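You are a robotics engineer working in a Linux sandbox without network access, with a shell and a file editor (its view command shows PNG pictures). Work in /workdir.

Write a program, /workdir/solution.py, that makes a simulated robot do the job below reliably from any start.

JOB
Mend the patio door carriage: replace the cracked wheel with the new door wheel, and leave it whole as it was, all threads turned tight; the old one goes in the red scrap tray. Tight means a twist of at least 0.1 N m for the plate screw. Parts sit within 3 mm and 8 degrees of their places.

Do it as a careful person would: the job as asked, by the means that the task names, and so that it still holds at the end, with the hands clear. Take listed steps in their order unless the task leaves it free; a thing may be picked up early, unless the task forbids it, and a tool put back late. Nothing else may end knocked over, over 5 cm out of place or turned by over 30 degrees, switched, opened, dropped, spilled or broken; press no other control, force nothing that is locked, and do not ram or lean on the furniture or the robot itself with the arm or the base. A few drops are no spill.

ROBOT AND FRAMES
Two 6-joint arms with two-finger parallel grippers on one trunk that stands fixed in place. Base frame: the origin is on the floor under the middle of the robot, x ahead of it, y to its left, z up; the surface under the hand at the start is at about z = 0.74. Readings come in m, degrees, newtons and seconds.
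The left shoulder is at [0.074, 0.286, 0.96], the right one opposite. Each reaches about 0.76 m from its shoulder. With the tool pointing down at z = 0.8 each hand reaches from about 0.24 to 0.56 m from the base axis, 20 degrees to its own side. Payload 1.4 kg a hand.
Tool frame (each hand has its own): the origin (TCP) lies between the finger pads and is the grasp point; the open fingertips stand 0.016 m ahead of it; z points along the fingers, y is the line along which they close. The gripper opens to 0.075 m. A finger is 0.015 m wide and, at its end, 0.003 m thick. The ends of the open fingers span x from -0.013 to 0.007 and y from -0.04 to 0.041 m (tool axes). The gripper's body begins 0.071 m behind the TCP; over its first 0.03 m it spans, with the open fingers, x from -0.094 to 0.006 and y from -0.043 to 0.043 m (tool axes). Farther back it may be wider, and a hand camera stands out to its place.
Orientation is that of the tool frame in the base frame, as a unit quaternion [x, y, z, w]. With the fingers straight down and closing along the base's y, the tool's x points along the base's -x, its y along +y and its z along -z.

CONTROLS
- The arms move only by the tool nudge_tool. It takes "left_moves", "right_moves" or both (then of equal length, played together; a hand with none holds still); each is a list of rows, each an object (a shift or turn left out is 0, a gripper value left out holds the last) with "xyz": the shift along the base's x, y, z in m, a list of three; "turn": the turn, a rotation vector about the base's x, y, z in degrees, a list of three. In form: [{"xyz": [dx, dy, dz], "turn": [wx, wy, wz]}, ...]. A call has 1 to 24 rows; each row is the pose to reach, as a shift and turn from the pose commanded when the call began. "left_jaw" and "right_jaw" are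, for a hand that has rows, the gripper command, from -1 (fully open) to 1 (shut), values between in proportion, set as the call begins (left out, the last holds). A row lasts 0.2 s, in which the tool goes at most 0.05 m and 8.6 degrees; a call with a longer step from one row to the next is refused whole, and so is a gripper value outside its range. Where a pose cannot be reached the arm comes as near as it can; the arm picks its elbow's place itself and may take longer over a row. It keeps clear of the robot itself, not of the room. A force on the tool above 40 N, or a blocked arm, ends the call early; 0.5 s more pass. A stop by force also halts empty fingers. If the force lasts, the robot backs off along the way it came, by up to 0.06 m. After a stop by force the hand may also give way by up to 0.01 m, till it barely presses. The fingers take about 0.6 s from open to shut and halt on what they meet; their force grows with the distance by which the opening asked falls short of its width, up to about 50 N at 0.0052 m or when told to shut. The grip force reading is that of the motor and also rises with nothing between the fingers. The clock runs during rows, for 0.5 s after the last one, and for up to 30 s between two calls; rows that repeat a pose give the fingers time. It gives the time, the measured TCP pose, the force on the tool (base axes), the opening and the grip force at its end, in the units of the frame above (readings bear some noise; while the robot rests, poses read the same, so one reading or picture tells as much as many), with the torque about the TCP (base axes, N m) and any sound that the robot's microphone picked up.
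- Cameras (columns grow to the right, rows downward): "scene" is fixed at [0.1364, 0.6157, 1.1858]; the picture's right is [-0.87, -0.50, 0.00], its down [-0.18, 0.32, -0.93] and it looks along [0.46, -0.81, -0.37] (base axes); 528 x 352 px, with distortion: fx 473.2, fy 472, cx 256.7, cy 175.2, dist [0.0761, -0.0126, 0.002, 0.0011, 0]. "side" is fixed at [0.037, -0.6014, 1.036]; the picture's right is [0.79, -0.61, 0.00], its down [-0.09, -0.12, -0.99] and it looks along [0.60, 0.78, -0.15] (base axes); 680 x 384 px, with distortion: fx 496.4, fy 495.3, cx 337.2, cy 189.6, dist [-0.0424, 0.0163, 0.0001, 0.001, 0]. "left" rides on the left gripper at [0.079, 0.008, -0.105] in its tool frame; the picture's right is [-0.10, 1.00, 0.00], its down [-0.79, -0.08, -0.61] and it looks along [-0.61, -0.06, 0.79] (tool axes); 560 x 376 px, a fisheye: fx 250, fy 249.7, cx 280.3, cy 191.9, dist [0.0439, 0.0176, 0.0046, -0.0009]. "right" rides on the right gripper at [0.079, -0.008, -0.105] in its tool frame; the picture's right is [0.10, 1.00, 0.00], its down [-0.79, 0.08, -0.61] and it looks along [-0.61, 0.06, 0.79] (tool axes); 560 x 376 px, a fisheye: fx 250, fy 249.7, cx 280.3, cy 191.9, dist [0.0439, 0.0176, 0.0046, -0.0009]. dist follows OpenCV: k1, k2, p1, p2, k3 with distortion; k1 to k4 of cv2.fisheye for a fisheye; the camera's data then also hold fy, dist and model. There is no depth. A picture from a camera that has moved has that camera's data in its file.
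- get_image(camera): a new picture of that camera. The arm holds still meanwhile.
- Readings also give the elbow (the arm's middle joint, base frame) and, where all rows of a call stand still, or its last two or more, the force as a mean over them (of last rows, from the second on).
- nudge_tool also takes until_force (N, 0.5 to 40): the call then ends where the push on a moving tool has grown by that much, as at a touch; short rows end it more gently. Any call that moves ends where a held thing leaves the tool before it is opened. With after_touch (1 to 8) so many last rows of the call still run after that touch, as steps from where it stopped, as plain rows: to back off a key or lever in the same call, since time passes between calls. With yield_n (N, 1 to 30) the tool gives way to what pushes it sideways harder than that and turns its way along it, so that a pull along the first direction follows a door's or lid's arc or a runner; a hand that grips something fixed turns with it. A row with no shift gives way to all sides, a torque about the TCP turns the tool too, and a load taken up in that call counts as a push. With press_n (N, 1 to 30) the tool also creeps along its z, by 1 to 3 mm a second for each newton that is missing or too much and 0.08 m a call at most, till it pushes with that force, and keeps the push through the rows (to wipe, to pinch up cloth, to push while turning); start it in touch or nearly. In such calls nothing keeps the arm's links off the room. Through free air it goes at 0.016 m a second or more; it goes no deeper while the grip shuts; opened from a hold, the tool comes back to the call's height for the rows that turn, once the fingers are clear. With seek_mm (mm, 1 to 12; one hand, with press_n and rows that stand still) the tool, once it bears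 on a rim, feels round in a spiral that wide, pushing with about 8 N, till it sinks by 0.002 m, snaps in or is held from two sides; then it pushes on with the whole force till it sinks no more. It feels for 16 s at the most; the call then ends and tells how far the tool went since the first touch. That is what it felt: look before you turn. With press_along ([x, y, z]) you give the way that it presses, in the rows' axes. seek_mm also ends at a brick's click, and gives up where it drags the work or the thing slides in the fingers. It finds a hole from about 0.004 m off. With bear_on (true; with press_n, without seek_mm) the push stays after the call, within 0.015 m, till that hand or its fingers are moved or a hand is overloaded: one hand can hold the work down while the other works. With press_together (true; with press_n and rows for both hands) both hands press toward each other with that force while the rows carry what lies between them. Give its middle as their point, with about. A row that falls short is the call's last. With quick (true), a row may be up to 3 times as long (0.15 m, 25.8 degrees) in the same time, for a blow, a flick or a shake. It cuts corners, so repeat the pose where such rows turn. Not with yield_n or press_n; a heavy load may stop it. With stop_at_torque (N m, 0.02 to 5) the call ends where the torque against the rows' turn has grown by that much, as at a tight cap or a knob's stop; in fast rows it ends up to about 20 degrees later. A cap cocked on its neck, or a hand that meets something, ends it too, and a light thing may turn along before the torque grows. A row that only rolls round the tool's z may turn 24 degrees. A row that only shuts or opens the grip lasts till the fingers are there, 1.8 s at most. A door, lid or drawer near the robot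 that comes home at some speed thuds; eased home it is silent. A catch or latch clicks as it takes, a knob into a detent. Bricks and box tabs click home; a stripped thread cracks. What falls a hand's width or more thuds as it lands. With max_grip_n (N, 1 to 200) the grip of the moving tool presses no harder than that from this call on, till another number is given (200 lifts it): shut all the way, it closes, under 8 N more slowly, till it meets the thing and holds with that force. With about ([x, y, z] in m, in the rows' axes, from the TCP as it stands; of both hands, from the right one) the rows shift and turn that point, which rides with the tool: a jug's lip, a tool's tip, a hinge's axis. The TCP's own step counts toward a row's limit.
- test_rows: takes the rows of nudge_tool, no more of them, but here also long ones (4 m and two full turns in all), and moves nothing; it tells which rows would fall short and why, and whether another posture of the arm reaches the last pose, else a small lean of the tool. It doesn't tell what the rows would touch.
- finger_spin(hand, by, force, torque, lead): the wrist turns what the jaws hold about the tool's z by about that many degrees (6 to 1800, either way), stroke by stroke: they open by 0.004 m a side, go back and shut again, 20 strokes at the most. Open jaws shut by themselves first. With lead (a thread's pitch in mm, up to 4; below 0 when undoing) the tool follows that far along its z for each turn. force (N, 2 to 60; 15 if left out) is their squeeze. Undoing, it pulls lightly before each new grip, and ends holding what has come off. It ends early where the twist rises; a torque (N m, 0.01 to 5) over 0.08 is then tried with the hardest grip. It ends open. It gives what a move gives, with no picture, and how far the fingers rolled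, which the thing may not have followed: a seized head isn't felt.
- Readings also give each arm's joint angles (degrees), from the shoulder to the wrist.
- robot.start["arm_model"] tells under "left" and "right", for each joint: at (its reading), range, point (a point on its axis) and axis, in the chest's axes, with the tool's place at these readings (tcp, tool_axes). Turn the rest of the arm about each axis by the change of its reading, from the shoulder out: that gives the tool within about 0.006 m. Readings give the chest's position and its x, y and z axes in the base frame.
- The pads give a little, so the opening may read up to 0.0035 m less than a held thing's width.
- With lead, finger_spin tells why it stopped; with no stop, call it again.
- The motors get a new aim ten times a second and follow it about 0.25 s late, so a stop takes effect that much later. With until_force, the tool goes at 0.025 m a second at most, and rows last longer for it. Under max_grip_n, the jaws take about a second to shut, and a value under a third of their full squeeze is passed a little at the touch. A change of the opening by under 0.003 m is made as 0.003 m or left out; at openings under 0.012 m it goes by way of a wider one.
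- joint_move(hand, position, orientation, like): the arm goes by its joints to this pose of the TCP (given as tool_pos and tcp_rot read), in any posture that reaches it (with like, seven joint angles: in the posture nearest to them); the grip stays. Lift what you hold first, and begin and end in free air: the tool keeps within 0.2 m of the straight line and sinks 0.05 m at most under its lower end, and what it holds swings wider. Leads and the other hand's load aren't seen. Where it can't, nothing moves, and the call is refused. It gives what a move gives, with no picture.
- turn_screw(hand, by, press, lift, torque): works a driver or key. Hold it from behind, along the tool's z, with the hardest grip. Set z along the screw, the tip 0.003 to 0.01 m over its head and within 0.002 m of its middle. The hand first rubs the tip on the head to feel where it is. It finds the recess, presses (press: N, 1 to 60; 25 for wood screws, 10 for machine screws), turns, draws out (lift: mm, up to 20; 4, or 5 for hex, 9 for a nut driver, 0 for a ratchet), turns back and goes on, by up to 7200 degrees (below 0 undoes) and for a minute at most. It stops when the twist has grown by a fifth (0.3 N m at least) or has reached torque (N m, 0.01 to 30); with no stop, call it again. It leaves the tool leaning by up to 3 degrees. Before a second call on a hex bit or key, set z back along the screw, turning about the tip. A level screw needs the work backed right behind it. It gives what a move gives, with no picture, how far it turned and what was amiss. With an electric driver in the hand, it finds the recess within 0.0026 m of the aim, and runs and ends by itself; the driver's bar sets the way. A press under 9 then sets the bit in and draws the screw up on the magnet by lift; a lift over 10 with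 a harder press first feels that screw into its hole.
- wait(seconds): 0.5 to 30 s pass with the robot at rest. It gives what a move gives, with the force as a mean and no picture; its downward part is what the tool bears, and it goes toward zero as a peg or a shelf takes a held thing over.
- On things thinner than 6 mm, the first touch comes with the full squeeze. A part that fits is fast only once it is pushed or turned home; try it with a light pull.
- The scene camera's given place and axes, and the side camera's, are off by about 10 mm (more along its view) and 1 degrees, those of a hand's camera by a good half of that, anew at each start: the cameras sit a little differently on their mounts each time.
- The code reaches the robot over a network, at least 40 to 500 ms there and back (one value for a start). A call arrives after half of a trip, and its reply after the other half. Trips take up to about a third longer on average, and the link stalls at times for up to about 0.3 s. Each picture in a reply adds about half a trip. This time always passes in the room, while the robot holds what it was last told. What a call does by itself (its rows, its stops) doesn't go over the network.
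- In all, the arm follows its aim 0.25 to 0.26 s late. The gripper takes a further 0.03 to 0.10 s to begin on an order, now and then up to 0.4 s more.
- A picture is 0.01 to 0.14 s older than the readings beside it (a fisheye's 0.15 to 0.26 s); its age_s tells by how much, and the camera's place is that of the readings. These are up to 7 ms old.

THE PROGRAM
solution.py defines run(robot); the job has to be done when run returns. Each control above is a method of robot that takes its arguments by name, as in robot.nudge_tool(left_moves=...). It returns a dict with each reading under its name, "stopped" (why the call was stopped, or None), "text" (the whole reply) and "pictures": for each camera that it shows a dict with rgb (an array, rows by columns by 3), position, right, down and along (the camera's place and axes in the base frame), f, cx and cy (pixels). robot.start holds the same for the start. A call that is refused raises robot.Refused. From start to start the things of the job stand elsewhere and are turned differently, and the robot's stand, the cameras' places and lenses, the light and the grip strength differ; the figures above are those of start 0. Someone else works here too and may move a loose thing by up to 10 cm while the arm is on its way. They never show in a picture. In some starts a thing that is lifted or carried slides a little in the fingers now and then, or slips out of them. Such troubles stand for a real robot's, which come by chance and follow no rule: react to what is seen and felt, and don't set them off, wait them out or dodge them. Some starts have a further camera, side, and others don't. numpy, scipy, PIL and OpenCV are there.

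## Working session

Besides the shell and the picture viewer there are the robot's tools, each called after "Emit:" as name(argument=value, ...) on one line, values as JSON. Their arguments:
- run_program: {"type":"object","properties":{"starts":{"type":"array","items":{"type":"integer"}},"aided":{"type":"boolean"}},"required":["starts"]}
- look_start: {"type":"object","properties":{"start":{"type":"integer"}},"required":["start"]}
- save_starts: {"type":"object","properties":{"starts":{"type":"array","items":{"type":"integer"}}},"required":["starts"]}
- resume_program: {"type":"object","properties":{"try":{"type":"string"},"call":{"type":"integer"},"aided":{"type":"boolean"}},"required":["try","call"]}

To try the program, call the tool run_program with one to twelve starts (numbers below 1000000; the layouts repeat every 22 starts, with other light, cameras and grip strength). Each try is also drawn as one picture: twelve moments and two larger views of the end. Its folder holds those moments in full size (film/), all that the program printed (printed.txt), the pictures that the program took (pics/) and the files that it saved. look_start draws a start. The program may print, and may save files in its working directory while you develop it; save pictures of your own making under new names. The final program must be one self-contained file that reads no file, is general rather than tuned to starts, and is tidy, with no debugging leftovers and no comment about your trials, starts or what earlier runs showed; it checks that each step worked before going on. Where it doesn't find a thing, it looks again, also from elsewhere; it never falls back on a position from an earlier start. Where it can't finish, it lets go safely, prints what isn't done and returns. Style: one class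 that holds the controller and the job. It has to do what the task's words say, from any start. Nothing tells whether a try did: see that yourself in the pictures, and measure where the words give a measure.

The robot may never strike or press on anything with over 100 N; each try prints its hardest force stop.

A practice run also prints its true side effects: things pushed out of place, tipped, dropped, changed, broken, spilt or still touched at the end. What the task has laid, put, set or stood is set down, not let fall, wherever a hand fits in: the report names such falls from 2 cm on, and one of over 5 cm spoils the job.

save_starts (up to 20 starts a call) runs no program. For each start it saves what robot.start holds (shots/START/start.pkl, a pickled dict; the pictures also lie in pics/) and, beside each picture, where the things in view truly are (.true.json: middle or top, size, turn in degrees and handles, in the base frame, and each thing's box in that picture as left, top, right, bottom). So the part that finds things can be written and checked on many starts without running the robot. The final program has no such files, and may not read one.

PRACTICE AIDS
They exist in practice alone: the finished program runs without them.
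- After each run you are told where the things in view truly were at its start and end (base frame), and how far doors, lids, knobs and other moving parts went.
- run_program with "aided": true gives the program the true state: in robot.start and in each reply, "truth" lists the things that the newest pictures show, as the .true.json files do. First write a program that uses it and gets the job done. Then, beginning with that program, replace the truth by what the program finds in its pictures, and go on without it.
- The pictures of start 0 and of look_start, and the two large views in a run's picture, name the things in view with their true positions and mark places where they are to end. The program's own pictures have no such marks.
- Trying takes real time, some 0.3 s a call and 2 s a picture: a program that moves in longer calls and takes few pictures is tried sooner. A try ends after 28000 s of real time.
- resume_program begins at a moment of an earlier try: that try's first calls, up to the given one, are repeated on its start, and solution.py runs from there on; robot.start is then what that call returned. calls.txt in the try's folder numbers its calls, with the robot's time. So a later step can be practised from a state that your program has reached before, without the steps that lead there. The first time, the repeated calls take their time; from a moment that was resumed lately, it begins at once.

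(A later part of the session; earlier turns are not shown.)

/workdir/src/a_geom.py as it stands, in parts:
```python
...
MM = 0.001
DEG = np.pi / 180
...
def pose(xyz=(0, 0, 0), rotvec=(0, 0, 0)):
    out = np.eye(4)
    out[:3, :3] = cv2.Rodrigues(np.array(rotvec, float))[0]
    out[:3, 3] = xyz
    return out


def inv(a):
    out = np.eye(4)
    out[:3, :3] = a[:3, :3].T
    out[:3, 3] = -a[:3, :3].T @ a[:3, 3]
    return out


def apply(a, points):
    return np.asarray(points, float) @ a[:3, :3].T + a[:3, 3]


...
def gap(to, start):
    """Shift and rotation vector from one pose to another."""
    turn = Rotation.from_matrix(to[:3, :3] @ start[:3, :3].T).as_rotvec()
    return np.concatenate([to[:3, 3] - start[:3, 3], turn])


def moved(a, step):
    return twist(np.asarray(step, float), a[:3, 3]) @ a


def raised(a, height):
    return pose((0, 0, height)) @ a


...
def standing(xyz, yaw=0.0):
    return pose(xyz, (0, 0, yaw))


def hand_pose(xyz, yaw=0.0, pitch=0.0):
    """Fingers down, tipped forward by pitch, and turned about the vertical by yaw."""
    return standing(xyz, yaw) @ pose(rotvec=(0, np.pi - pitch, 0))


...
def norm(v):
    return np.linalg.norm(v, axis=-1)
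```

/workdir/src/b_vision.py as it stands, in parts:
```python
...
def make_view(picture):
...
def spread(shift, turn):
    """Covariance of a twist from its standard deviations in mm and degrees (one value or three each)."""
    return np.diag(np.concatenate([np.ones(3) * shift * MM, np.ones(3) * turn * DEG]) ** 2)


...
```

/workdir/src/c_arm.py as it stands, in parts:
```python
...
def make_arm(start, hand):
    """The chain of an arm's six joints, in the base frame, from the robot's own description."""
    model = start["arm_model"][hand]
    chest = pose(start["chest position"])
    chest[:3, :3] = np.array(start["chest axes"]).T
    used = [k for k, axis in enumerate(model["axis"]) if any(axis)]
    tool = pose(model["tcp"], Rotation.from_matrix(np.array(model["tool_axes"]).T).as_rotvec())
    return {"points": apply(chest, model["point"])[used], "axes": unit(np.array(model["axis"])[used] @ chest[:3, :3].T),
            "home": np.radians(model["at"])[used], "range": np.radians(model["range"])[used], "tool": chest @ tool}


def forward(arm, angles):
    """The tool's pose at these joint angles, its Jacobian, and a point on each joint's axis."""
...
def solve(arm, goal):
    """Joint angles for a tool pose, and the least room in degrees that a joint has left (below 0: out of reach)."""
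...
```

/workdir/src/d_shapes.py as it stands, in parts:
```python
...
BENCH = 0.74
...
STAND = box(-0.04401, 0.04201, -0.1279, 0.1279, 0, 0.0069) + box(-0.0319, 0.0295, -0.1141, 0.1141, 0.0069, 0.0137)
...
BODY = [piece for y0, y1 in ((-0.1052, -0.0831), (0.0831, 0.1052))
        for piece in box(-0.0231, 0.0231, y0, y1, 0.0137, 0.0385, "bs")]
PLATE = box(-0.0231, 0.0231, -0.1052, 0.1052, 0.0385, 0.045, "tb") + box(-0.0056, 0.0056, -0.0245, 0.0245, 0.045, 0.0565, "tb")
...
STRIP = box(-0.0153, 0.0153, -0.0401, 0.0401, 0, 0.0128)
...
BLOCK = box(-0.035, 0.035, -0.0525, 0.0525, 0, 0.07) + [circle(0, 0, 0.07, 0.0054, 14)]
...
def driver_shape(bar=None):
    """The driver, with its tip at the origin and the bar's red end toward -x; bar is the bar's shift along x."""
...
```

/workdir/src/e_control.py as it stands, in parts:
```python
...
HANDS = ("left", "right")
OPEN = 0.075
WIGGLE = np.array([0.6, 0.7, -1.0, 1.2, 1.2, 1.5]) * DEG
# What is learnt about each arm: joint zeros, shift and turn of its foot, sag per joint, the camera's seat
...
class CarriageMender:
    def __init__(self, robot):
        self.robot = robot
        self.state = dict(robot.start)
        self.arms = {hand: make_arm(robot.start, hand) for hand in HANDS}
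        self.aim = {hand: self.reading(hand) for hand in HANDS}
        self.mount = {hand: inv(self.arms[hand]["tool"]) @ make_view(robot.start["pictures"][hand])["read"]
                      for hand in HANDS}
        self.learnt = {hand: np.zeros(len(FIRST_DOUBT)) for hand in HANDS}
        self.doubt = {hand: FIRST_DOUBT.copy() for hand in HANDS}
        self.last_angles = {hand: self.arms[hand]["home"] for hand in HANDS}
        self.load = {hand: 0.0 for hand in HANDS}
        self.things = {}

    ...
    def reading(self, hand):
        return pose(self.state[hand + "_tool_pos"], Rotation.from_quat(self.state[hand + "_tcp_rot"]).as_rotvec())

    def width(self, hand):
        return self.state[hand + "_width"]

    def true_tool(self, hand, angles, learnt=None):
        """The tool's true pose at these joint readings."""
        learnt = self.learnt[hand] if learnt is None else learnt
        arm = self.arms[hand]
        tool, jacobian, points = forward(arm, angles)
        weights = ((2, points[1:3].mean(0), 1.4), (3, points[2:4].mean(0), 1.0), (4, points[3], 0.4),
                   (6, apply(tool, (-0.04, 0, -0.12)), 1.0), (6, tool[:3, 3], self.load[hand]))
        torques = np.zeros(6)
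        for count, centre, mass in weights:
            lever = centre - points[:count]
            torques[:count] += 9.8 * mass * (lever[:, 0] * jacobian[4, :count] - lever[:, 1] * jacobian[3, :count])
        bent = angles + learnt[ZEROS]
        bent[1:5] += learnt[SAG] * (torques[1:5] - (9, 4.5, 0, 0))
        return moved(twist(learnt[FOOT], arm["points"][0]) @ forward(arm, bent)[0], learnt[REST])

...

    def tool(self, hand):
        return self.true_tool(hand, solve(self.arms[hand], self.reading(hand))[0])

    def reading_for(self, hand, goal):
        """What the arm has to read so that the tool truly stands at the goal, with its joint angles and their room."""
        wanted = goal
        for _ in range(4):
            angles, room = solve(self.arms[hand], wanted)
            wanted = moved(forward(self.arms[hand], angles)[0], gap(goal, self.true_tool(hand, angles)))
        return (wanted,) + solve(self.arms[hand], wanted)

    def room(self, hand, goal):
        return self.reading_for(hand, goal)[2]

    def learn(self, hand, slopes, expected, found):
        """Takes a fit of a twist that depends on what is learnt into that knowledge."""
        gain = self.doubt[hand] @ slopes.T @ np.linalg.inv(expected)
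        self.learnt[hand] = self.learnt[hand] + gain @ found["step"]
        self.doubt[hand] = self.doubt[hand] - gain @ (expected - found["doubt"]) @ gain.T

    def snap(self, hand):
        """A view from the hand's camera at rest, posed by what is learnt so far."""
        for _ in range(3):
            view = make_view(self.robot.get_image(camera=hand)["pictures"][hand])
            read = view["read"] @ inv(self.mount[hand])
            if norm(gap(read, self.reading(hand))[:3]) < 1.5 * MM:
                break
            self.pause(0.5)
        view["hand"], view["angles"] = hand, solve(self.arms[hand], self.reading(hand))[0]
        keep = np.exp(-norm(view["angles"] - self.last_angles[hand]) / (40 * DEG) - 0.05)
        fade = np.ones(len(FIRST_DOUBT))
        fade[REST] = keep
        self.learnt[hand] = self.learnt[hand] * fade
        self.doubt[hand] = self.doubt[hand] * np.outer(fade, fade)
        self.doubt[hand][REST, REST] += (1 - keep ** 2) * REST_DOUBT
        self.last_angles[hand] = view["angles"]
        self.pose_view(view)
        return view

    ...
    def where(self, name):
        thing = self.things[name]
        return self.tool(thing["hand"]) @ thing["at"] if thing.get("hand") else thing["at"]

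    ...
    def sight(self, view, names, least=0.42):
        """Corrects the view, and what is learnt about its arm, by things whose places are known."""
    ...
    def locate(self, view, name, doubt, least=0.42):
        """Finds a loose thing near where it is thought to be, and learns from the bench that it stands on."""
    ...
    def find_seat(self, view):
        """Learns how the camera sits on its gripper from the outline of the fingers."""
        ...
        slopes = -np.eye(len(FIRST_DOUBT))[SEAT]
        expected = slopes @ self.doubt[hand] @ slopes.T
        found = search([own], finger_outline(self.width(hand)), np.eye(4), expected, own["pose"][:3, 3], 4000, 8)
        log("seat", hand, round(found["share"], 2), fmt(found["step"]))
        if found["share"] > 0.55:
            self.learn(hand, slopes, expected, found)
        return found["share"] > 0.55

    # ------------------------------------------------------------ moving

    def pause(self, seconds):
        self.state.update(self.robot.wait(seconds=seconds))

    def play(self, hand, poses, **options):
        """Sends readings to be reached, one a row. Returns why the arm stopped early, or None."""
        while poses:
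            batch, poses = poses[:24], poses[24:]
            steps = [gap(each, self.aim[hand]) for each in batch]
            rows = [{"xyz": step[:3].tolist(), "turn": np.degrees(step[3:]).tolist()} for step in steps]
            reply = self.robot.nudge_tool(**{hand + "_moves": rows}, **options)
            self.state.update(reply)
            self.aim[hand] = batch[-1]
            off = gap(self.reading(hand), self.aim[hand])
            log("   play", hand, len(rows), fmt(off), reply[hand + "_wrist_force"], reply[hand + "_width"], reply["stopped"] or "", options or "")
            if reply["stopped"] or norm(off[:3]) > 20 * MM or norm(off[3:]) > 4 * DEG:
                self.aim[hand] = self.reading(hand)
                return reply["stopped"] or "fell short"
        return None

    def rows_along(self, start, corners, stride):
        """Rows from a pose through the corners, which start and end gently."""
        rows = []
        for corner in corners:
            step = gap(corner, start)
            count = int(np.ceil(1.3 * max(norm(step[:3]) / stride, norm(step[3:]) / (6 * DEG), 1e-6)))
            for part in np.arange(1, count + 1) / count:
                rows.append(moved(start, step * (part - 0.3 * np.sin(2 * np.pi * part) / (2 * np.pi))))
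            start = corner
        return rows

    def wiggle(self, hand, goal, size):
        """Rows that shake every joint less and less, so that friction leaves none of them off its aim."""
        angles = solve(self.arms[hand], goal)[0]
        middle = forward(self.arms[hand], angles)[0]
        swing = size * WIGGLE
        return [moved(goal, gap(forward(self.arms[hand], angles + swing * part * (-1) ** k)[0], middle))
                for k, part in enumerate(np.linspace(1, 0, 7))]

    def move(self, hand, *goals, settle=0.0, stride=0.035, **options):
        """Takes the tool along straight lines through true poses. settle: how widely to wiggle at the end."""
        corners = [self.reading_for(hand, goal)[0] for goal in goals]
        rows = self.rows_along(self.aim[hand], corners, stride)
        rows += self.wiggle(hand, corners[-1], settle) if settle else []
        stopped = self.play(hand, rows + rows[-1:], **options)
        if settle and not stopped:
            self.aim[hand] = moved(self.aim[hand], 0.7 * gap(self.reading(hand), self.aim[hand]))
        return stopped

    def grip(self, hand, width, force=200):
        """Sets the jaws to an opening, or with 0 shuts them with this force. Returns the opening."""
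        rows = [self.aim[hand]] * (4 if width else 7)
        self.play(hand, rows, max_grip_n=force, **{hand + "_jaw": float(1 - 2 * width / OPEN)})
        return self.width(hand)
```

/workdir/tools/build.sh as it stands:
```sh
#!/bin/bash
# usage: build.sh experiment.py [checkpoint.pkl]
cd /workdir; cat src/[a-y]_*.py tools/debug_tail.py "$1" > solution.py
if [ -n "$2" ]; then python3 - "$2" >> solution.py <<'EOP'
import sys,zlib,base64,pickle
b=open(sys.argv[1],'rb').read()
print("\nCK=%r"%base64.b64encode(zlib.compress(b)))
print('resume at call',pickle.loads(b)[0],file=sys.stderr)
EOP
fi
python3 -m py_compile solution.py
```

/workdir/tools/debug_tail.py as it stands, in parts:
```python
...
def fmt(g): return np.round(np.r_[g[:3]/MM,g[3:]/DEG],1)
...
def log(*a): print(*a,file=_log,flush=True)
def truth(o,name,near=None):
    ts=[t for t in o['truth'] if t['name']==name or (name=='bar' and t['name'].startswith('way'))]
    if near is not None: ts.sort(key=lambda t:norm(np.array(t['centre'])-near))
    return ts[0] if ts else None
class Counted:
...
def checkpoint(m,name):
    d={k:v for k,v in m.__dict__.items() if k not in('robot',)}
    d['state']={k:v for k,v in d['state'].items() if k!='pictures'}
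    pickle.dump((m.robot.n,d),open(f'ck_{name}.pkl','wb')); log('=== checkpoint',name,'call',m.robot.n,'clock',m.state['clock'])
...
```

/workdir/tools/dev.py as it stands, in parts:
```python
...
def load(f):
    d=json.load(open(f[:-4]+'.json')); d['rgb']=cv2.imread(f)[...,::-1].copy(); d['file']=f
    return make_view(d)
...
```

```bash
cd /workdir && python3 - <<'EOF'
import pickle,numpy as np,glob
np.set_printoptions(precision=2,suppress=True,linewidth=200,floatmode='fixed',sign=' ')
q0,rec=pickle.load(open(sorted(glob.glob('runs/*/rec.pkl'))[-1],'rb'))
for j,a,q,qj,f in rec[:77]: print(j,f'{a:5.2f}',q,qj,f)
EOF
```

```text
0  0.00 [-0.07  0.78  0.81  1.42  0.09  0.01] [-0.08  0.80  0.75  1.47  0.11  0.04] [-0.94, -0.85, -3.65]
0  0.00 [-0.07  0.78  0.81  1.42  0.09  0.01] [-0.08  0.80  0.75  1.47  0.11  0.04] [-0.97, -0.82, -3.35]
0  0.00 [-0.07  0.78  0.78  1.45  0.09  0.01] [-0.08  0.80  0.75  1.47  0.11  0.04] [-1.09, -0.7, -3.71]
0  0.00 [-0.08  0.80  0.75  1.46  0.08  0.00] [-0.08  0.80  0.65  1.47  0.11  0.04] [-0.97, -0.48, -3.8]
0  0.00 [-0.07  0.82  0.70  1.49  0.09  0.01] [-0.08  0.80  0.65  1.47  0.11  0.04] [-0.83, -0.68, -3.54]
1  0.20 [-0.07  0.84  0.68  1.50  0.22  0.09] [-0.08  0.80  0.65  1.47  0.11  0.04] [-0.51, -0.91, -3.36]
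1  0.40 [-0.11  1.02  0.71  1.38  0.04 -0.01] [-0.08  1.00  0.65  1.47  0.11  0.04] [-1.55, -1.25, -4.08]
1  0.60 [-0.16  1.11  0.59  1.42  0.01 -0.06] [-0.18  1.00  0.75  1.37  0.11  0.04] [0.57, 0.6, -2.52]
1  0.80 [-0.10  1.78  0.56  1.42  0.11  0.04] [-0.08  1.80  0.45  1.47  0.11  0.04] [-1.69, -1.35, -4.15]
1  1.00 [-0.08  1.78  0.56  1.42  0.12  0.06] [-0.08  1.80  0.45  1.47  0.11  0.04] [-0.15, 0.02, -2.74]
1  1.20 [-0.09  1.74  0.76  1.02  0.17  0.01] [-0.08  1.80  0.65  1.17  0.11  0.04] [0.95, 0.8, -2.11]
1  1.00 [-0.05  1.74  0.74  1.04  0.19  0.04] [-0.08  1.80  0.65  1.17  0.11  0.04] [-0.14, -0.02, -3.52]
1  0.80 [-0.13  1.69  0.71  1.21  0.01  0.00] [-0.08  1.80  0.45  1.47  0.11  0.04] [-0.14, -0.23, -3.53]
1  0.60 [-0.05  1.73  0.61  1.31  0.13 -0.06] [-0.08  1.80  0.45  1.47  0.11  0.04] [1.15, 0.92, -2.76]
1  0.40 [-0.10  1.75  0.43  1.47  0.15  0.05] [-0.08  1.80  0.35  1.57  0.11  0.04] [-1.2, -1.2, -4.11]
1  0.20 [-0.02  1.66  0.50  1.25  0.24  0.06] [ 0.02  1.60  0.55  1.27  0.21  0.04] [1.91, 1.21, -2.16]
1  0.00 [-0.02  1.44  0.69  1.15  0.16  0.08] [ 0.02  1.50  0.55  1.27  0.21  0.04] [0.08, -0.07, -3.81]
1 -0.20 [-0.10  0.94  1.04  0.87  0.03  0.12] [-0.08  1.00  0.85  1.07  0.01  0.04] [1.49, 1.32, -2.56]
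1 -0.40 [-0.18  1.03  0.91  1.04 -0.07 -0.05] [-0.18  1.00  0.85  1.07  0.01  0.04] [-0.66, -0.39, -3.68]
1 -0.60 [-0.01  0.92  0.52  1.35  0.18  0.05] [ 0.02  0.90  0.45  1.37  0.21  0.04] [0.35, 0.04, -3.89]
1 -0.80 [-0.06  0.95  0.44  1.50  0.13  0.02] [-0.08  0.90  0.45  1.47  0.11  0.04] [0.43, 0.26, -3.79]
1 -1.00 [-0.05  0.41  0.71  1.24  0.06  0.12] [ 0.02  0.50  0.55  1.37  0.11  0.04] [2.55, 1.94, -1.85]
1 -1.20 [-0.07  0.57  0.41  1.66  0.07 -0.01] [-0.08  0.50  0.55  1.57  0.11  0.04] [-0.8, -0.74, -4.11]
1 -1.00 [-0.05  0.62  0.33  1.68  0.07 -0.00] [-0.08  0.50  0.55  1.57  0.11  0.04] [0.14, 0.04, -2.63]
1 -0.80 [-0.05  0.45  0.73  1.09  0.10  0.12] [-0.08  0.50  0.65  1.17  0.11  0.04] [1.22, 1.55, -2.51]
1 -0.60 [-0.08  0.58  0.50  1.32  0.15  0.06] [-0.08  0.50  0.65  1.17  0.11  0.04] [-0.44, -0.18, -3.13]
1 -0.40 [-0.05  0.43  0.85  1.24  0.11 -0.01] [-0.08  0.50  0.65  1.37  0.11  0.04] [-0.39, -0.35, -3.41]
1 -0.20 [-0.04  0.40  0.91  1.21  0.11  0.00] [-0.08  0.50  0.65  1.37  0.11  0.04] [-0.14, 0.11, -2.84]
1  0.00 [-0.00  0.63  0.89  1.11  0.10  0.04] [ 0.02  0.70  0.65  1.37  0.11  0.04] [-1.38, -1.32, -3.71]
2  0.20 [ 0.00  0.65  0.92  1.05  0.10  0.05] [ 0.02  0.70  0.75  1.17  0.11  0.04] [0.62, 0.72, -2.52]
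2  0.40 [-0.02  0.82  1.33  1.13  0.17  0.09] [-0.08  0.70  1.45  1.07  0.11  0.04] [-1.18, -1.23, -3.86]
2  0.60 [-0.05  0.70  1.51  0.96  0.18  0.05] [-0.08  0.70  1.45  1.07  0.11  0.04] [1.16, 1.0, -2.37]
2  0.80 [-0.07  0.79  1.36  1.12  0.14  0.03] [-0.08  0.70  1.45  1.07  0.11  0.04] [-0.02, -0.22, -3.06]
2  1.00 [-0.02  1.00  1.41  1.47  0.09  0.02] [-0.08  1.00  1.35  1.57  0.11  0.04] [-1.59, -0.67, -3.86]
2  1.20 [-0.01  1.05  1.30  1.52  0.10  0.03] [-0.08  1.00  1.35  1.47  0.11  0.14] [0.91, 0.83, -2.42]
2  1.00 [ 0.01  1.05  1.31  1.52  0.11  0.05] [ 0.02  1.00  1.35  1.47  0.11  0.14] [-1.06, -0.76, -3.67]
2  0.80 [-0.03  0.96  1.45  1.29  0.03  0.10] [ 0.02  1.00  1.35  1.37  0.11  0.14] [-0.02, -0.2, -3.51]
2  0.60 [-0.03  1.07  1.10  1.53  0.03  0.09] [ 0.02  1.00  1.15  1.47  0.11  0.14] [-1.72, -1.36, -4.38]
2  0.40 [-0.06  1.01  0.96  1.41  0.11  0.05] [-0.08  1.00  0.95  1.47  0.11  0.04] [-1.51, -1.16, -3.84]
2  0.20 [ 0.00  1.00  0.85  1.42  0.18  0.10] [ 0.02  1.00  0.75  1.57  0.11  0.14] [-0.75, -0.84, -3.54]
2  0.00 [-0.05  1.03  0.76  1.48  0.15  0.06] [-0.08  1.00  0.75  1.57  0.11  0.04] [-1.14, -0.85, -3.83]
2 -0.20 [-0.02  1.04  0.57  1.29  0.14  0.05] [ 0.02  1.00  0.55  1.37  0.21  0.14] [1.11, 0.69, -2.78]
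2 -0.40 [-0.07  1.02  0.60  1.27  0.15  0.11] [-0.08  1.00  0.55  1.37  0.21  0.04] [-1.37, -0.93, -3.91]
2 -0.60 [-0.13  1.10  0.16  1.22 -0.01  0.06] [-0.08  1.00  0.25  1.17  0.01  0.04] [0.22, 0.42, -2.77]
2 -0.80 [-0.08  1.03  0.07  1.27  0.05  0.09] [-0.08  1.00 -0.05  1.37  0.01  0.14] [-1.14, -1.12, -4.26]
2 -1.00 [-0.05  1.04 -0.09  1.21  0.13  0.11] [-0.08  1.00 -0.15  1.27  0.11  0.04] [1.16, 1.14, -2.85]
2 -1.20 [ 0.01  1.03 -0.24  1.34  0.14  0.12] [ 0.02  1.00 -0.25  1.47  0.11  0.14] [-1.58, -1.36, -4.68]
2 -1.00 [-0.06  1.02 -0.24  1.32  0.00  0.09] [-0.08  1.00 -0.25  1.37  0.11  0.14] [1.01, 1.36, -2.04]
2 -0.80 [-0.05  1.01 -0.12  1.26  0.13  0.11] [-0.08  1.00 -0.15  1.37  0.11  0.04] [0.73, 0.57, -2.05]
2 -0.60 [-0.08  0.89  0.28  1.48  0.10  0.12] [-0.08  0.90  0.15  1.57  0.01  0.04] [-0.19, -0.28, -3.63]
2 -0.40 [ 0.03  1.03  0.34  1.36  0.08  0.08] [ 0.02  0.90  0.45  1.27  0.11  0.14] [1.76, 1.22, -2.3]
2 -0.20 [-0.03  0.84  0.78  1.02  0.13  0.17] [-0.08  0.90  0.55  1.17  0.11  0.04] [1.07, 0.88, -2.7]
2  0.00 [-0.08  1.00  0.72  1.39  0.05  0.01] [-0.08  0.90  0.85  1.27  0.01  0.04] [-1.16, -0.77, -3.83]
3  0.30 [-0.09  0.94  0.85  1.32  0.04 -0.00] [-0.08  0.90  0.95  1.27  0.01  0.04] [1.87, 1.31, -2.55]
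3  0.60 [-0.14  0.75  1.39  1.09  0.03  0.11] [-0.18  0.90  1.15  1.37  0.01  0.04] [1.21, 1.07, -2.54]
3  0.90 [-0.06  0.87  1.24  1.37  0.10  0.16] [-0.08  0.90  1.15  1.47  0.01  0.04] [-0.35, 0.03, -3.16]
3  1.20 [-0.05  0.89  1.28  1.80  0.07  0.10] [-0.08  0.80  1.35  1.77  0.01  0.04] [0.19, 0.11, -3.45]
3  1.50 [-0.06  0.78  1.46  2.01  0.12  0.12] [-0.08  0.80  1.35  2.17  0.01  0.04] [-0.22, -0.19, -3.55]
3  1.80 [-0.09  0.80  1.40  2.38 -0.02  0.00] [-0.08  0.80  1.25  2.47  0.01  0.04] [-0.35, -0.28, -3.43]
3  1.50 [-0.11  0.88  1.13  2.70 -0.05  0.03] [-0.08  0.80  1.15  2.67  0.01  0.04] [-0.57, -0.47, -3.74]
3  1.20 [-0.02  0.74  1.33  2.02  0.03  0.03] [ 0.02  0.80  1.05  2.17  0.11  0.04] [0.52, -0.1, -3.53]
3  0.90 [ 0.01  0.88  0.72  2.28  0.11  0.05] [ 0.02  0.90  0.65  2.37  0.11  0.14] [-0.81, -0.84, -4.04]
3  0.60 [-0.15  0.92  0.53  2.30  0.11  0.10] [-0.18  0.90  0.45  2.37  0.01  0.04] [-1.06, -1.15, -3.61]
3  0.30 [-0.03  0.96  0.81  1.61  0.13  0.08] [-0.08  1.00  0.75  1.67  0.11  0.04] [1.23, 1.17, -2.07]
3  0.00 [ 0.04  0.94  0.60  1.62  0.23  0.13] [ 0.02  1.00  0.45  1.77  0.11  0.04] [-1.8, -1.54, -4.06]
3 -0.30 [ 0.03  0.89  0.69  1.16  0.08  0.08] [ 0.02  1.00  0.45  1.37  0.11  0.04] [0.49, 0.06, -2.93]
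3 -0.60 [-0.02  0.98  0.49  1.16  0.09  0.03] [ 0.02  1.00  0.25  1.37  0.11  0.04] [-2.55, -1.83, -4.64]
3 -0.90 [-0.01  1.08  0.29  0.66  0.17  0.09] [ 0.02  1.00  0.35  0.67  0.11  0.04] [0.59, 0.69, -2.28]
3 -1.20 [ 0.02  1.16  0.16  0.70  0.18  0.12] [ 0.02  1.00  0.35  0.57  0.11  0.14] [-0.17, -0.23, -3.24]
3 -1.50 [ 0.08  1.07  0.64 -0.04  0.30  0.12] [ 0.02  1.00  0.65 -0.03  0.21  0.14] [0.11, 0.18, -2.91]
3 -1.80 [ 0.07  1.10  0.51 -0.07  0.22  0.13] [ 0.02  1.00  0.55 -0.03  0.21  0.14] [-1.37, -1.2, -3.99]
3 -1.50 [ 0.09  1.10  0.51 -0.07  0.23  0.15] [ 0.02  1.00  0.55 -0.03  0.21  0.14] [0.5, 0.21, -2.97]
3 -1.20 [-0.03  1.14  0.35  0.43  0.19  0.08] [ 0.02  1.10  0.35  0.47  0.11  0.14] [-1.83, -1.17, -4.02]
3 -0.90 [-0.01  1.08  0.53  0.41  0.17  0.10] [ 0.02  1.10  0.55  0.47  0.11  0.04] [1.69, 1.47, -2.12]
3 -0.60 [-0.01  1.06  0.75  0.71  0.13  0.03] [ 0.02  1.00  0.65  0.77  0.11  0.14] [-0.46, -0.81, -4.21]
3 -0.30 [ 0.02  1.09  0.97  0.74  0.20  0.08] [ 0.02  1.00  0.95  0.67  0.11  0.14] [1.24, 1.13, -2.73]
3  0.00 [ 0.01  1.05  0.81  1.31  0.21  0.11] [-0.08  1.00  0.75  1.37  0.11  0.04] [-1.88, -1.18, -4.22]
```

```bash
cd /workdir && python3 - <<'EOF'
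s=open('src/e_control.py').read()
a=s.index('    # ------------------------------------------------------------ moving')
s=s[:a]+'''    # ------------------------------------------------------------ moving

    def note(self, reply):
        """Takes in a reply; each arm's joint angles are a blend of its joint readings and its pose reading."""
        self.state = reply
        for hand, arm in self.arms.items():
            angles = np.radians(reply[hand + "_joint angles"])[arm["used"]]
            tool, jacobian, _ = forward(arm, angles)
            weighed = jacobian.T @ np.linalg.inv(spread(0.15, 0.12))
            error = gap(self.reading(hand), tool)
            self.angles[hand] = angles + np.linalg.solve(weighed @ jacobian + np.eye(6) / (0.03 * DEG) ** 2, weighed @ error)

    def pause(self, seconds):
        self.note(self.robot.wait(seconds=seconds))

    def give(self, hand, angles):
        """By how much each joint yields to a newton of weight at the TCP."""
        return -forward(self.arms[hand], angles)[1][2] / STIFFNESS

    def command(self, hand, angles):
        """The pose to ask for so that the soft joints come to these angles under their load."""
        return forward(self.arms[hand], angles + self.bias[hand] - self.load[hand] * self.give(hand, angles))[0]

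    def play(self, hand, poses, **options):
        """Sends poses, one a row. Returns why the arm stopped early, or None."""
        while poses:
            batch, poses = poses[:24], poses[24:]
            steps = [gap(each, self.sent[hand]) for each in batch]
            rows = [{"xyz": step[:3].tolist(), "turn": np.degrees(step[3:]).tolist()} for step in steps]
            self.note(self.robot.nudge_tool(**{hand + "_moves": rows}, **options))
            self.sent[hand] = batch[-1]
            log("   play", hand, len(rows), fmt(gap(self.command(hand, self.angles[hand]), self.sent[hand])), self.state[hand + "_wrist_force"], self.width(hand), self.state["stopped"] or "", options or "")
            if self.state["stopped"]:
                self.sent[hand] = self.command(hand, self.angles[hand])
                return self.state["stopped"]
        return None

    def rows_along(self, start, corners, stride):
        """Rows from a pose through the corners, which start and end gently."""
        rows = []
        for corner in corners:
            step = gap(corner, start)
            count = int(np.ceil(1.3 * max(norm(step[:3]) / stride, norm(step[3:]) / (6 * DEG), 1e-6)))
            for part in np.arange(1, count + 1) / count:
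                rows.append(moved(start, step * (part - 0.3 * np.sin(2 * np.pi * part) / (2 * np.pi))))
            start = corner
        return rows

    def wiggle(self, hand, angles, size):
        """Rows that shake every joint less and less, so that friction leaves none of them off its aim."""
        return [self.command(hand, angles + size * WIGGLE * part) for part in SWINGS]

    def move(self, hand, *goals, settle=0.0, stride=0.035, load=None, **options):
        """Takes the tool along straight lines through true poses. settle: how widely to wiggle at the end."""
        self.load[hand] = self.load[hand] if load is None else load
        postures = [self.posture(hand, goal)[0] for goal in goals]
        rows = self.rows_along(self.sent[hand], [self.command(hand, angles) for angles in postures], stride)
        rows += self.wiggle(hand, postures[-1], settle) if settle else []
        stopped = self.play(hand, rows + rows[-1:], **options)
        if settle and not stopped:
            self.bias[hand] = self.bias[hand] + GAIN * (postures[-1] - self.angles[hand])
        return stopped

    def grip(self, hand, width, force=200):
        """Sets the jaws to an opening, or with 0 shuts them with this force. Returns the opening."""
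        rows = [self.sent[hand]] * (4 if width else 7)
        self.play(hand, rows, max_grip_n=force, **{hand + "_jaw": float(1 - 2 * width / OPEN)})
        return self.width(hand)
'''
s=s.replace('''WIGGLE = np''','''STIFFNESS = np.array([80.0, 80, 80, 10, 10, 10])
GAIN = 0.5
SWINGS = np.linspace(1, 0, 7) * (-1) ** np.arange(7)
WIGGLE = np''')
s=s.replace('''        self.state = dict(robot.start)
        self.arms = {hand: make_arm(robot.start, hand) for hand in HANDS}
        self.aim = {hand: self.reading(hand) for hand in HANDS}
''','''        self.arms = {hand: make_arm(robot.start, hand) for hand in HANDS}
        self.state, self.angles = {}, {}
        self.note(robot.start)
        self.sent = {hand: self.reading(hand) for hand in HANDS}
        self.bias = {hand: np.zeros(6) for hand in HANDS}
''')
s=s.replace('(6, tool[:3, 3], self.load[hand]))','(6, tool[:3, 3], self.load[hand] / 9.8))')
a=s.index('    def tool(self, hand):'); b=s.index('    def learn(')
s=s[:a]+'''    def tool(self, hand):
        return self.true_tool(hand, self.angles[hand])

    def posture(self, hand, goal):
        """The joint readings at which the tool truly stands at the goal, and the room that the joints have left."""
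        wanted = goal
        for _ in range(4):
            angles, room = solve(self.arms[hand], wanted)
            wanted = moved(forward(self.arms[hand], angles)[0], gap(goal, self.true_tool(hand, angles)))
        return solve(self.arms[hand], wanted)

    def room(self, hand, goal):
        return self.posture(hand, goal)[1]

'''+s[b:]
s=s.replace('''            view = make_view(self.robot.get_image(camera=hand)["pictures"][hand])
            read = view["read"] @ inv(self.mount[hand])
            if norm(gap(read, self.reading(hand))[:3]) < 1.5 * MM:
                break
            self.pause(0.5)
        view["hand"], view["angles"] = hand, solve(self.arms[hand], self.reading(hand))[0]
''','''            before = self.reading(hand)
            self.note(self.robot.get_image(camera=hand))
            if norm(gap(before, self.reading(hand))[:3]) < 1 * MM:
                break
        view = make_view(self.state["pictures"][hand])
        view["hand"], view["angles"] = hand, self.angles[hand]
''')
open('src/e_control.py','w').write(s)
s=open('src/c_arm.py').read()
s=s.replace('"tool": chest @ tool}','"tool": chest @ tool,\n            "used": used}')
open('src/c_arm.py','w').write(s)
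EOF
cat > exp/e2.py <<'EOF'
def tr(m,*names):
    for t in m.state.get('truth',[]):
        if any(n in t['name'] for n in names): log('      T',t['name'][:32],t.get('centre'),t.get('yaw'),t.get('tilt'),t.get('now'),t.get('pivot'),t.get('axis'))
def run(robot):
    global SWINGS,GAIN
    robot=Counted(robot)
    m=CarriageMender(robot)
    for h in HANDS:
        v=make_view(robot.start['pictures'][h]); v['hand']=h; m.find_seat(v)
    c=truth(robot.start,'carriage body')['centre']; C=standing((c[0],c[1],BENCH))
    m.things['carriage']={'shape':STAND+BODY+PLATE,'at':C}
    m.things['strip']={'shape':STRIP,'at':C@pose((.0953,-.06,0))}
    b=truth(robot.start,'tool block'); d=truth(robot.start,'electric cross screwdriver')
    m.move('right',hand_pose((.33,-.3,1.0)))
    for xyz,yaw,p in (((-.1,.1,.2),-30,25),((-.1,.12,.14),-45,60)):
        m.move('left',hand_pose(apply(C,xyz),yaw*DEG,p*DEG),settle=1); m.sight(m.snap('left'),['carriage','strip'])
    m.move('left',hand_pose((.3,.25,1.0)))
    for xyz,yaw,p in (((-.1,-.03,.2),0,10),((-.05,-.02,.12),40,10),((-.08,-.06,.2),20,35)):
        m.move('right',hand_pose(apply(C,xyz),yaw*DEG,p*DEG),settle=1); m.sight(m.snap('right'),['carriage','strip'])
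    B=standing((b['centre'][0],b['centre'][1],BENCH),(b['yaw']+90)*DEG)
    m.things['block']={'shape':BLOCK,'at':B}
    D=standing((b['centre'][0],b['centre'][1],.746),(d['yaw']+90)*DEG)
    m.things['driver']={'shape':driver_shape(-.005),'at':D}
    P=30*DEG
    G=hand_pose((0,0,.172),0,P)
    m.move('right',m.where('driver')@pose((-.1,0,.04))@G,settle=1)
    v=m.snap('right')
    m.locate(v,'block',spread((5,5,.1),(.05,.05,3)))
    m.locate(v,'driver',spread((3,3,.3),(1,1,5)))
    m.move('right',m.where('driver')@G@pose((0,0,-.05)),m.where('driver')@G,settle=.7)
    log('width',m.grip('right',0),m.state['right_grip_force'])
    T=m.tool('right')
    m.things['driver'].update(hand='right',at=inv(T)@m.where('driver'))
    m.move('right',T,raised(T,.085),stride=.015,load=3.1)
    m.snap('right'); tr(m,'elec','block')
    F=hand_pose((.42,0,1.0),45*DEG,P)
    m.move('right',hand_pose((.45,-.25,1.01),0,P),F,settle=1)
    m.move('right',F,settle=1)
    m.snap('right'); tr(m,'elec','block')
    checkpoint(m,'front')
    rng=np.random.default_rng(0); GAIN=0.15
    alt=lambda n:np.linspace(1,0,n)*(-1)**np.arange(n)
    pats={'7':alt(7),'13':alt(13),'7x2':np.repeat(alt(7),2),'11x2*.7':np.repeat(alt(11),2)*.7,'13*.6':alt(13)*.6,'19':alt(19)}
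    res={}
    tip=m.things['driver']['at'][:3,3]
    for i in range(6):
        for k,p in pats.items():
            SWINGS=p
            g=moved(F,np.r_[rng.normal(size=3)*.012,0,0,0])
            want=m.posture('right',g)[0]
            m.move('right',g,settle=1)
            res.setdefault(k,[]).append(np.r_[(apply(m.tool('right'),tip)-apply(g,tip))/MM,(m.angles['right']-want)/DEG])
    for k in res: log(k); log(np.round(np.array(res[k]),2)); print(k,np.round(np.mean(res[k],0),2),np.round(np.std(res[k],0),2))
EOF
tools/build.sh exp/e2.py
```

```text
(no output)
```

Emit:
run_program(starts=[0], aided=true)

```text
start 0: the program crashed; ended at 7 s after 3 calls; force stops 0; side effects: none; picture: runs/011_start0/film.png
truly, at the start (base frame, m): door wheel middle [0.6, -0.029, 0.748], turned 132.0 degrees; door wheel middle [0.484, -0.14, 0.764], turned -90.0 degrees; side plate middle [0.49, -0.1, 0.788], turned -90.0 degrees; plate screw middle [0.49, -0.006, 0.782], turned -90.0 degrees; plate screw middle [0.49, -0.194, 0.782], turned -90.0 degrees; cracked wheel middle [0.484, -0.06, 0.764], turned -90.0 degrees; red scrap tray top [0.536, 0.13, 0.744], turned -34.0 degrees; carriage body middle [0.49, -0.1, 0.767], turned -90.0 degrees; scrap tray middle [0.536, 0.13, 0.754], turned -124.0 degrees; electric cross screwdriver middle [0.6, -0.343, 0.899], turned -94.0 degrees; way bar (green end pushed in: it drives in; red: o middle [0.595, -0.343, 0.848], slid to 0.005 (shut -0.005, open 0.005); electric cross screwdriver shaft middle [0.6, -0.344, 0.795], turned to -0.0 degrees (shut 0.0, open 360.0); tool block middle [0.601, -0.344, 0.775], turned -94.0 degrees
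truly, at the end (base frame, m): door wheel middle [0.6, -0.029, 0.748], turned 132.0 degrees; door wheel middle [0.484, -0.14, 0.764], turned -90.0 degrees; side plate middle [0.49, -0.1, 0.788], turned -90.0 degrees; plate screw middle [0.49, -0.006, 0.782], turned -90.0 degrees; plate screw middle [0.49, -0.194, 0.782], turned -90.0 degrees; cracked wheel middle [0.484, -0.06, 0.764], turned -90.0 degrees; red scrap tray top [0.536, 0.13, 0.744], turned -34.0 degrees; carriage body middle [0.49, -0.1, 0.767], turned -90.0 degrees; scrap tray middle [0.536, 0.13, 0.754], turned -124.0 degrees; electric cross screwdriver middle [0.6, -0.343, 0.899], turned -94.0 degrees; way bar (green end pushed in: it drives in; red: o middle [0.595, -0.343, 0.848], slid to 0.005 (shut -0.005, open 0.005); electric cross screwdriver shaft middle [0.6, -0.344, 0.795], turned to -0.0 degrees (shut 0.0, open 360.0); tool block middle [0.601, -0.344, 0.775], turned -94.0 degrees; leaflet middle [0.822, -0.029, 0.873], turned -101.0 degrees
truly, parts that move: way bar (green end pushed in: it drives in; red: o slides from -5 (shut) to 5 (open) mm: 5 at the start, 5 to 5 on the way, 5 at the end; electric cross screwdriver shaft turns from 0 (shut) to 360 (open) degrees: -0 at the start, -0 to -0 on the way, -0 at the end
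Traceback (most recent call last):
  File "solution.py", line 731, in run
    m.move('left',hand_pose(apply(C,xyz),yaw*DEG,p*DEG),settle=1); m.sight(m.snap('left'),['carriage','strip'])
                                                                           ~~~~~~^^^^^^^^
  File "solution.py", line 531, in snap
    self.note(self.robot.get_image(camera=hand))
    ~~~~~~~~~^^^^^^^^^^^^^^^^^^^^^^^^^^^^^^^^^^^
  File "solution.py", line 626, in note
    angles = np.radians(reply[hand + "_joint angles"])[arm["used"]]
                        ~~~~~^^^^^^^^^^^^^^^^^^^^^^^^
KeyError: 'left_joint angles'
```

```bash
cd /workdir && d=$(ls -d runs/*/ | tail -1); grep -n -B40 '=== checkpoint' $d/log.txt | cut -c1-170; tail -42 $d/log.txt
```

```text
seat left 0.94 [-2.   1.6  4.7  0.   0.2  0.1]
seat right 0.93 [ 0.4  4.9  5.3  0.1  0.2 -0.1]
   play right 7 [-0.4 -0.8  0.1 -0.1 -0.1  0.1] [-0.6, -0.1, 0.0] 0.075  
   play left 17 [-0.2  0.8  1.  -0.1 -0.1 -0. ] [-1.0, -0.3, 0.0] 0.075  
```

```bash
cd /workdir && python3 - <<'EOF'
s=open('src/e_control.py').read()
s=s.replace('''            before = self.reading(hand)
            self.note(self.robot.get_image(camera=hand))
            if norm(gap(before, self.reading(hand))[:3]) < 1 * MM:
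                break
        view = make_view(self.state["pictures"][hand])
''','''            view = make_view(self.robot.get_image(camera=hand)["pictures"][hand])
            log("      snap", fmt(gap(view["read"] @ inv(self.mount[hand]), forward(self.arms[hand], self.angles[hand])[0])))
            if norm(gap(view["read"] @ inv(self.mount[hand]), self.reading(hand))[:3]) < 1 * MM:
                break
            self.pause(0.5)
''')
open('src/e_control.py','w').write(s)
EOF
sed -i "s/for t in m.state.get('truth',\[\])/for t in m.robot.last.get('truth',[])/" exp/e2.py
python3 - <<'EOF'
s=open('/workdir/exp/e2.py').read()
a=s.index('def run(')
open('/workdir/tools/debug_tail.py','a').write(s[:a]); open('/workdir/exp/e2.py','w').write(s[a:])
EOF
tools/build.sh exp/e2.py
```

```text
(no output)
```

Emit:
run_program(starts=[0], aided=true)

```text
start 0: the program ran to its end; ended at 215 s after 73 calls; force stops 0; side effects: bog block power is still touched; picture: runs/012_start0/film.png
truly, at the start (base frame, m): door wheel middle [0.6, -0.029, 0.748], turned 132.0 degrees; door wheel middle [0.484, -0.14, 0.764], turned -90.0 degrees; side plate middle [0.49, -0.1, 0.788], turned -90.0 degrees; plate screw middle [0.49, -0.006, 0.782], turned -90.0 degrees; plate screw middle [0.49, -0.194, 0.782], turned -90.0 degrees; cracked wheel middle [0.484, -0.06, 0.764], turned -90.0 degrees; red scrap tray top [0.536, 0.13, 0.744], turned -34.0 degrees; carriage body middle [0.49, -0.1, 0.767], turned -90.0 degrees; scrap tray middle [0.536, 0.13, 0.754], turned -124.0 degrees; electric cross screwdriver middle [0.6, -0.343, 0.899], turned -94.0 degrees; way bar (green end pushed in: it drives in; red: o middle [0.595, -0.343, 0.848], slid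 to 0.005 (shut -0.005, open 0.005); electric cross screwdriver shaft middle [0.6, -0.344, 0.795], turned to -0.0 degrees (shut 0.0, open 360.0); tool block middle [0.601, -0.344, 0.775], turned -94.0 degrees
truly, at the end (base frame, m): door wheel middle [0.6, -0.029, 0.748], turned 132.0 degrees; spacer ring middle [0.484, -0.06, 0.775], turned -90.0 degrees; door wheel middle [0.484, -0.14, 0.764], turned -90.0 degrees; side plate middle [0.49, -0.1, 0.788], turned -90.0 degrees; plate screw middle [0.49, -0.006, 0.782], turned -90.0 degrees; plate screw middle [0.49, -0.194, 0.782], turned -90.0 degrees; cracked wheel middle [0.484, -0.06, 0.764], turned -90.0 degrees; red scrap tray top [0.536, 0.13, 0.744], turned -34.0 degrees; electric cross screwdriver middle [0.405, -0.008, 0.993], turned -45.0 degrees; way bar (green end pushed in: it drives in; red: o middle [0.402, -0.011, 0.942], slid to 0.005 (shut -0.005, open 0.005); electric cross screwdriver shaft middle [0.406, -0.007, 0.889], turned to 0.0 degrees (shut 0.0, open 360.0); carriage body middle [0.49, -0.1, 0.767], turned -90.0 degrees; scrap tray middle [0.536, 0.13, 0.754], turned -124.0 degrees; leaflet middle [0.822, -0.029, 0.873], turned -101.0 degrees
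truly, parts that move: way bar (green end pushed in: it drives in; red: o slides from -5 (shut) to 5 (open) mm: 5 at the start, 5 to 5 on the way, 5 at the end; electric cross screwdriver shaft turns from 0 (shut) to 360 (open) degrees: -0 at the start, -0 to -0 on the way, 0 at the end
7 [ 0.11  0.   -0.35 -0.01 -0.04  0.15 -0.14  0.    0.  ] [0.91 0.7  1.14 0.11 0.13 0.13 0.08 0.11 0.07]
13 [-0.04 -0.02 -0.55  0.    0.    0.12 -0.1   0.04  0.09] [0.51 0.53 1.03 0.06 0.1  0.24 0.12 0.07 0.07]
7x2 [-0.4   0.24 -0.3   0.02  0.03  0.01  0.01 -0.1  -0.11] [0.79 0.73 0.93 0.08 0.11 0.3  0.24 0.1  0.12]
11x2*.7 [-0.34  0.09 -0.06  0.02  0.04 -0.06  0.07 -0.02  0.02] [0.43 0.51 0.87 0.08 0.12 0.25 0.18 0.12 0.07]
13*.6 [ 0.55  0.11 -0.32 -0.03  0.04  0.04 -0.12  0.02  0.03] [0.76 0.67 1.2  0.07 0.09 0.29 0.2  0.1  0.04]
19 [ 0.08 -0.2  -0.32  0.02  0.02  0.04 -0.03  0.06 -0.01] [0.52 0.67 0.74 0.03 0.05 0.19 0.08 0.07 0.09]
```

```bash
cd /workdir && d=$(ls -d runs/*/ | tail -1); grep -B50 '=== checkpoint' $d/log.txt | cut -c1-170; tail -42 $d/log.txt
```

```text
seat left 0.94 [-2.   1.6  4.7  0.   0.2  0.1]
seat right 0.93 [ 0.4  4.9  5.3  0.1  0.2 -0.1]
   play right 7 [-0.6 -0.8 -0.  -0.1  0.   0. ] [-1.3, -0.2, -0.4] 0.075  
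   play left 17 [-0.7  0.5  1.1 -0.2  0.  -0.1] [-1.1, -0.3, 0.1] 0.075  
      snap [ 0.1 -0.3  0.7 -0.  -0.  -0. ]
sight left ['carriage', 'strip'] 0.84 710 [ 6.5  3.8 -2.7  1.8  1.2 -5. ] 1.7
   play left 17 [ 0.3 -0.1 -0.7  0.1 -0.1  0.1] [-0.1, -0.5, -0.1] 0.075  
      snap [ 0.2 -0.2  0.7 -0.  -0.  -0. ]
sight left ['carriage', 'strip'] 0.83 581 [ 0.3 -2.  -0.3  0.1 -0.3  0.3] 0.4
   play left 18 [-1.5 -1.6  1.3 -0.3 -0.1 -0.1] [-1.0, 0.1, -1.6] 0.075  
   play right 16 [-0.9 -0.2 -0.1 -0.1  0.2 -0.1] [-1.1, -0.8, 0.5] 0.075  
      snap [ 0.1 -0.3  0.2 -0.  -0.   0. ]
sight right ['carriage', 'strip'] 0.88 656 [ 0.8  4.7  2.3  1.1 -1.1  1.5] 0.2
   play right 18 [ 1.1  0.1  0.9 -0.  -0.2  0.2] [0.4, 0.3, -0.1] 0.075  
      snap [ 0.   0.8  0.2  0.   0.1 -0.1]
sight right ['carriage', 'strip'] 0.87 591 [-0.1 -0.6  0.1  0.1 -0.3  0.1] 0.4
   play right 15 [-0.1  0.8 -0.4 -0.  -0.   0.1] [-0.8, 0.2, 0.2] 0.075  
      snap [ 0.3  0.4  1.2 -0.  -0.  -0. ]
      snap [ 0.3  0.5  1.2  0.  -0.1 -0. ]
      snap [ 0.3  0.5  1.2  0.  -0.1 -0. ]
sight right ['carriage', 'strip'] 0.84 678 [ 0.9 -0.6  1.1 -0.1 -0.1 -0.4] 1.8
   play right 16 [-0.3 -0.2  0.2 -0.2 -0.   0.1] [1.0, 0.9, -0.7] 0.075  
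      snap [ 0.1 -0.   0.6  0.1 -0.  -0.1]
locate right block 0.93 141 [ 0.6 -3.2  1.4 -0.3 -0.2  0.3] 1.1
locate right driver 0.84 127 [ 0.1 -2.2  0.  -0.2  0.  -0.2] 0.4
   play right 13 [-0.8 -0.3 -3.   0.2  0.4 -0. ] [0.8, -0.3, 0.9] 0.075  
   play right 7 [-1.2  0.5 -2.4  0.2  0.1  0.1] [2.1, 0.5, -0.3] 0.0418  {'max_grip_n': 200, 'right_jaw': 1.0}
width 0.0418 49.9
   play right 11 [ 0.7  0.8 -1.3  0.   0.2  0.1] [1.3, 0.1, -3.2] 0.0418  
      snap [ 0.  -0.5  0.5  0.  -0.  -0.1]
      T electric cross screwdriver [0.599, -0.344, 0.981] -94.0 1 None None None
      T electric cross screwdriver shaft [0.6, -0.344, 0.878] None None 0.0 [0.6, -0.343, 0.828] [-0.01, -0.01, 1.0]
      T tool block [0.601, -0.344, 0.775] -94.0 0 None None None
   play right 24 [-0.1  0.5  1.5  0.2 -0.1 -0.1] [-2.6, -2.7, -4.7] 0.0418  
   play right 1 [ 0.5  0.5  2.4  0.3 -0.2 -0.1] [-1.1, -0.1, -3.1] 0.0418  
   play right 9 [ 0.5 -0.5  1.9  0.1 -0.1 -0. ] [-0.1, -0.1, -2.9] 0.0418  
      snap [-0.1  0.8  0.9 -0.  -0.   0. ]
      snap [-0.1  0.8  1.  -0.  -0.   0. ]
      snap [-0.1  0.8  0.9 -0.  -0.   0. ]
      T electric cross screwdriver [0.421, 0.0, 0.987] -45.0 1 None None None
      T electric cross screwdriver shaft [0.423, 0.001, 0.883] None None 0.0 [0.423, 0.002, 0.834] [-0.02, -0.01, 1.0]
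      T tool block [0.601, -0.344, 0.775] -94.0 0 None None None
=== checkpoint front call 32 clock 60.8
7
[[-0.83 -0.19 -1.78 -0.02 -0.03  0.41 -0.25 -0.1   0.02]
 [ 1.08 -1.36  0.3  -0.19 -0.06  0.03  0.    0.03  0.01]
 [ 0.97  0.15 -0.94  0.04  0.11  0.07 -0.21  0.11 -0.09]
 [ 0.36  0.25  0.79 -0.09 -0.13  0.06 -0.08 -0.08  0.12]
 [ 0.45  0.2   1.12  0.09 -0.26  0.2  -0.18  0.17  0.05]
 [-1.39  0.97 -1.59  0.13  0.12  0.14 -0.11 -0.14 -0.09]]
13
[[-0.4  -0.66 -1.93 -0.11  0.06  0.31 -0.2  -0.06  0.14]
 [-0.84 -0.17 -1.58  0.1   0.01  0.3  -0.17  0.15  0.19]
 [-0.12 -0.68 -0.86  0.01 -0.13  0.38 -0.22  0.09 -0.02]
 [ 0.48  0.42  1.09  0.01  0.01 -0.24  0.12  0.04  0.08]
 [ 0.69  0.74 -0.18 -0.01  0.17 -0.18 -0.04 -0.01  0.07]
 [-0.08  0.24  0.18  0.01 -0.1   0.13 -0.1   0.02  0.11]]
7x2
[[ 0.38 -0.24  0.75 -0.1   0.09 -0.31  0.24 -0.15 -0.21]
 [-1.45  0.81 -0.27  0.1  -0.03  0.08  0.02 -0.16 -0.05]
 [-0.83  1.63  0.97  0.11 -0.   -0.19  0.11 -0.14  0.02]
 [-0.27 -0.24 -1.63  0.07 -0.15  0.58 -0.41 -0.03 -0.31]
 [-1.03 -0.28 -0.49 -0.08  0.17 -0.22  0.28 -0.21 -0.  ]
 [ 0.78 -0.21 -1.15 -0.01  0.12  0.09 -0.19  0.08 -0.07]]
11x2*.7
[[-0.13  0.05  0.16  0.04  0.11 -0.21  0.17  0.06  0.06]
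 [-0.78  0.05 -1.26  0.08  0.2  -0.06  0.07  0.05  0.11]
 [-0.5  -0.08  0.78 -0.02 -0.13  0.03  0.07 -0.07  0.04]
 [-0.9   1.17  0.64  0.11  0.16 -0.39  0.3  -0.1   0.03]
 [ 0.34 -0.3   0.55  0.06  0.02 -0.16  0.13  0.15 -0.03]
 [-0.07 -0.36 -1.25 -0.14 -0.09  0.41 -0.3  -0.2  -0.1 ]]
13*.6
[[-0.62 -1.07 -2.14 -0.12  0.14  0.21 -0.09 -0.09  0.05]
 [ 0.19  0.84  0.47  0.03  0.04 -0.14  0.02 -0.04  0.03]
 [ 1.13  0.39  1.4  -0.08  0.   -0.26  0.06 -0.03  0.05]
 [-0.06  0.62 -1.54  0.05 -0.13  0.59 -0.52 -0.03 -0.04]
 [ 1.26  0.37 -0.27  0.03  0.07 -0.   -0.19  0.18  0.09]
 [ 1.42 -0.47  0.15 -0.07  0.12 -0.19  0.02  0.14  0.02]]
19
[[ 0.56 -0.4  -0.68  0.01  0.02  0.12 -0.14  0.09 -0.12]
 [ 0.61  0.91  1.02  0.08  0.06 -0.28  0.07  0.1   0.11]
 [-0.48 -0.41 -0.99  0.02 -0.03  0.24 -0.11  0.   -0.06]
 [-0.65 -1.13 -0.91  0.01 -0.06  0.23 -0.02  0.12  0.1 ]
 [ 0.54 -0.58 -0.69 -0.03  0.08  0.02 -0.04  0.08 -0.05]
 [-0.09  0.39  0.31  0.01  0.04 -0.12  0.07 -0.07 -0.05]]
```

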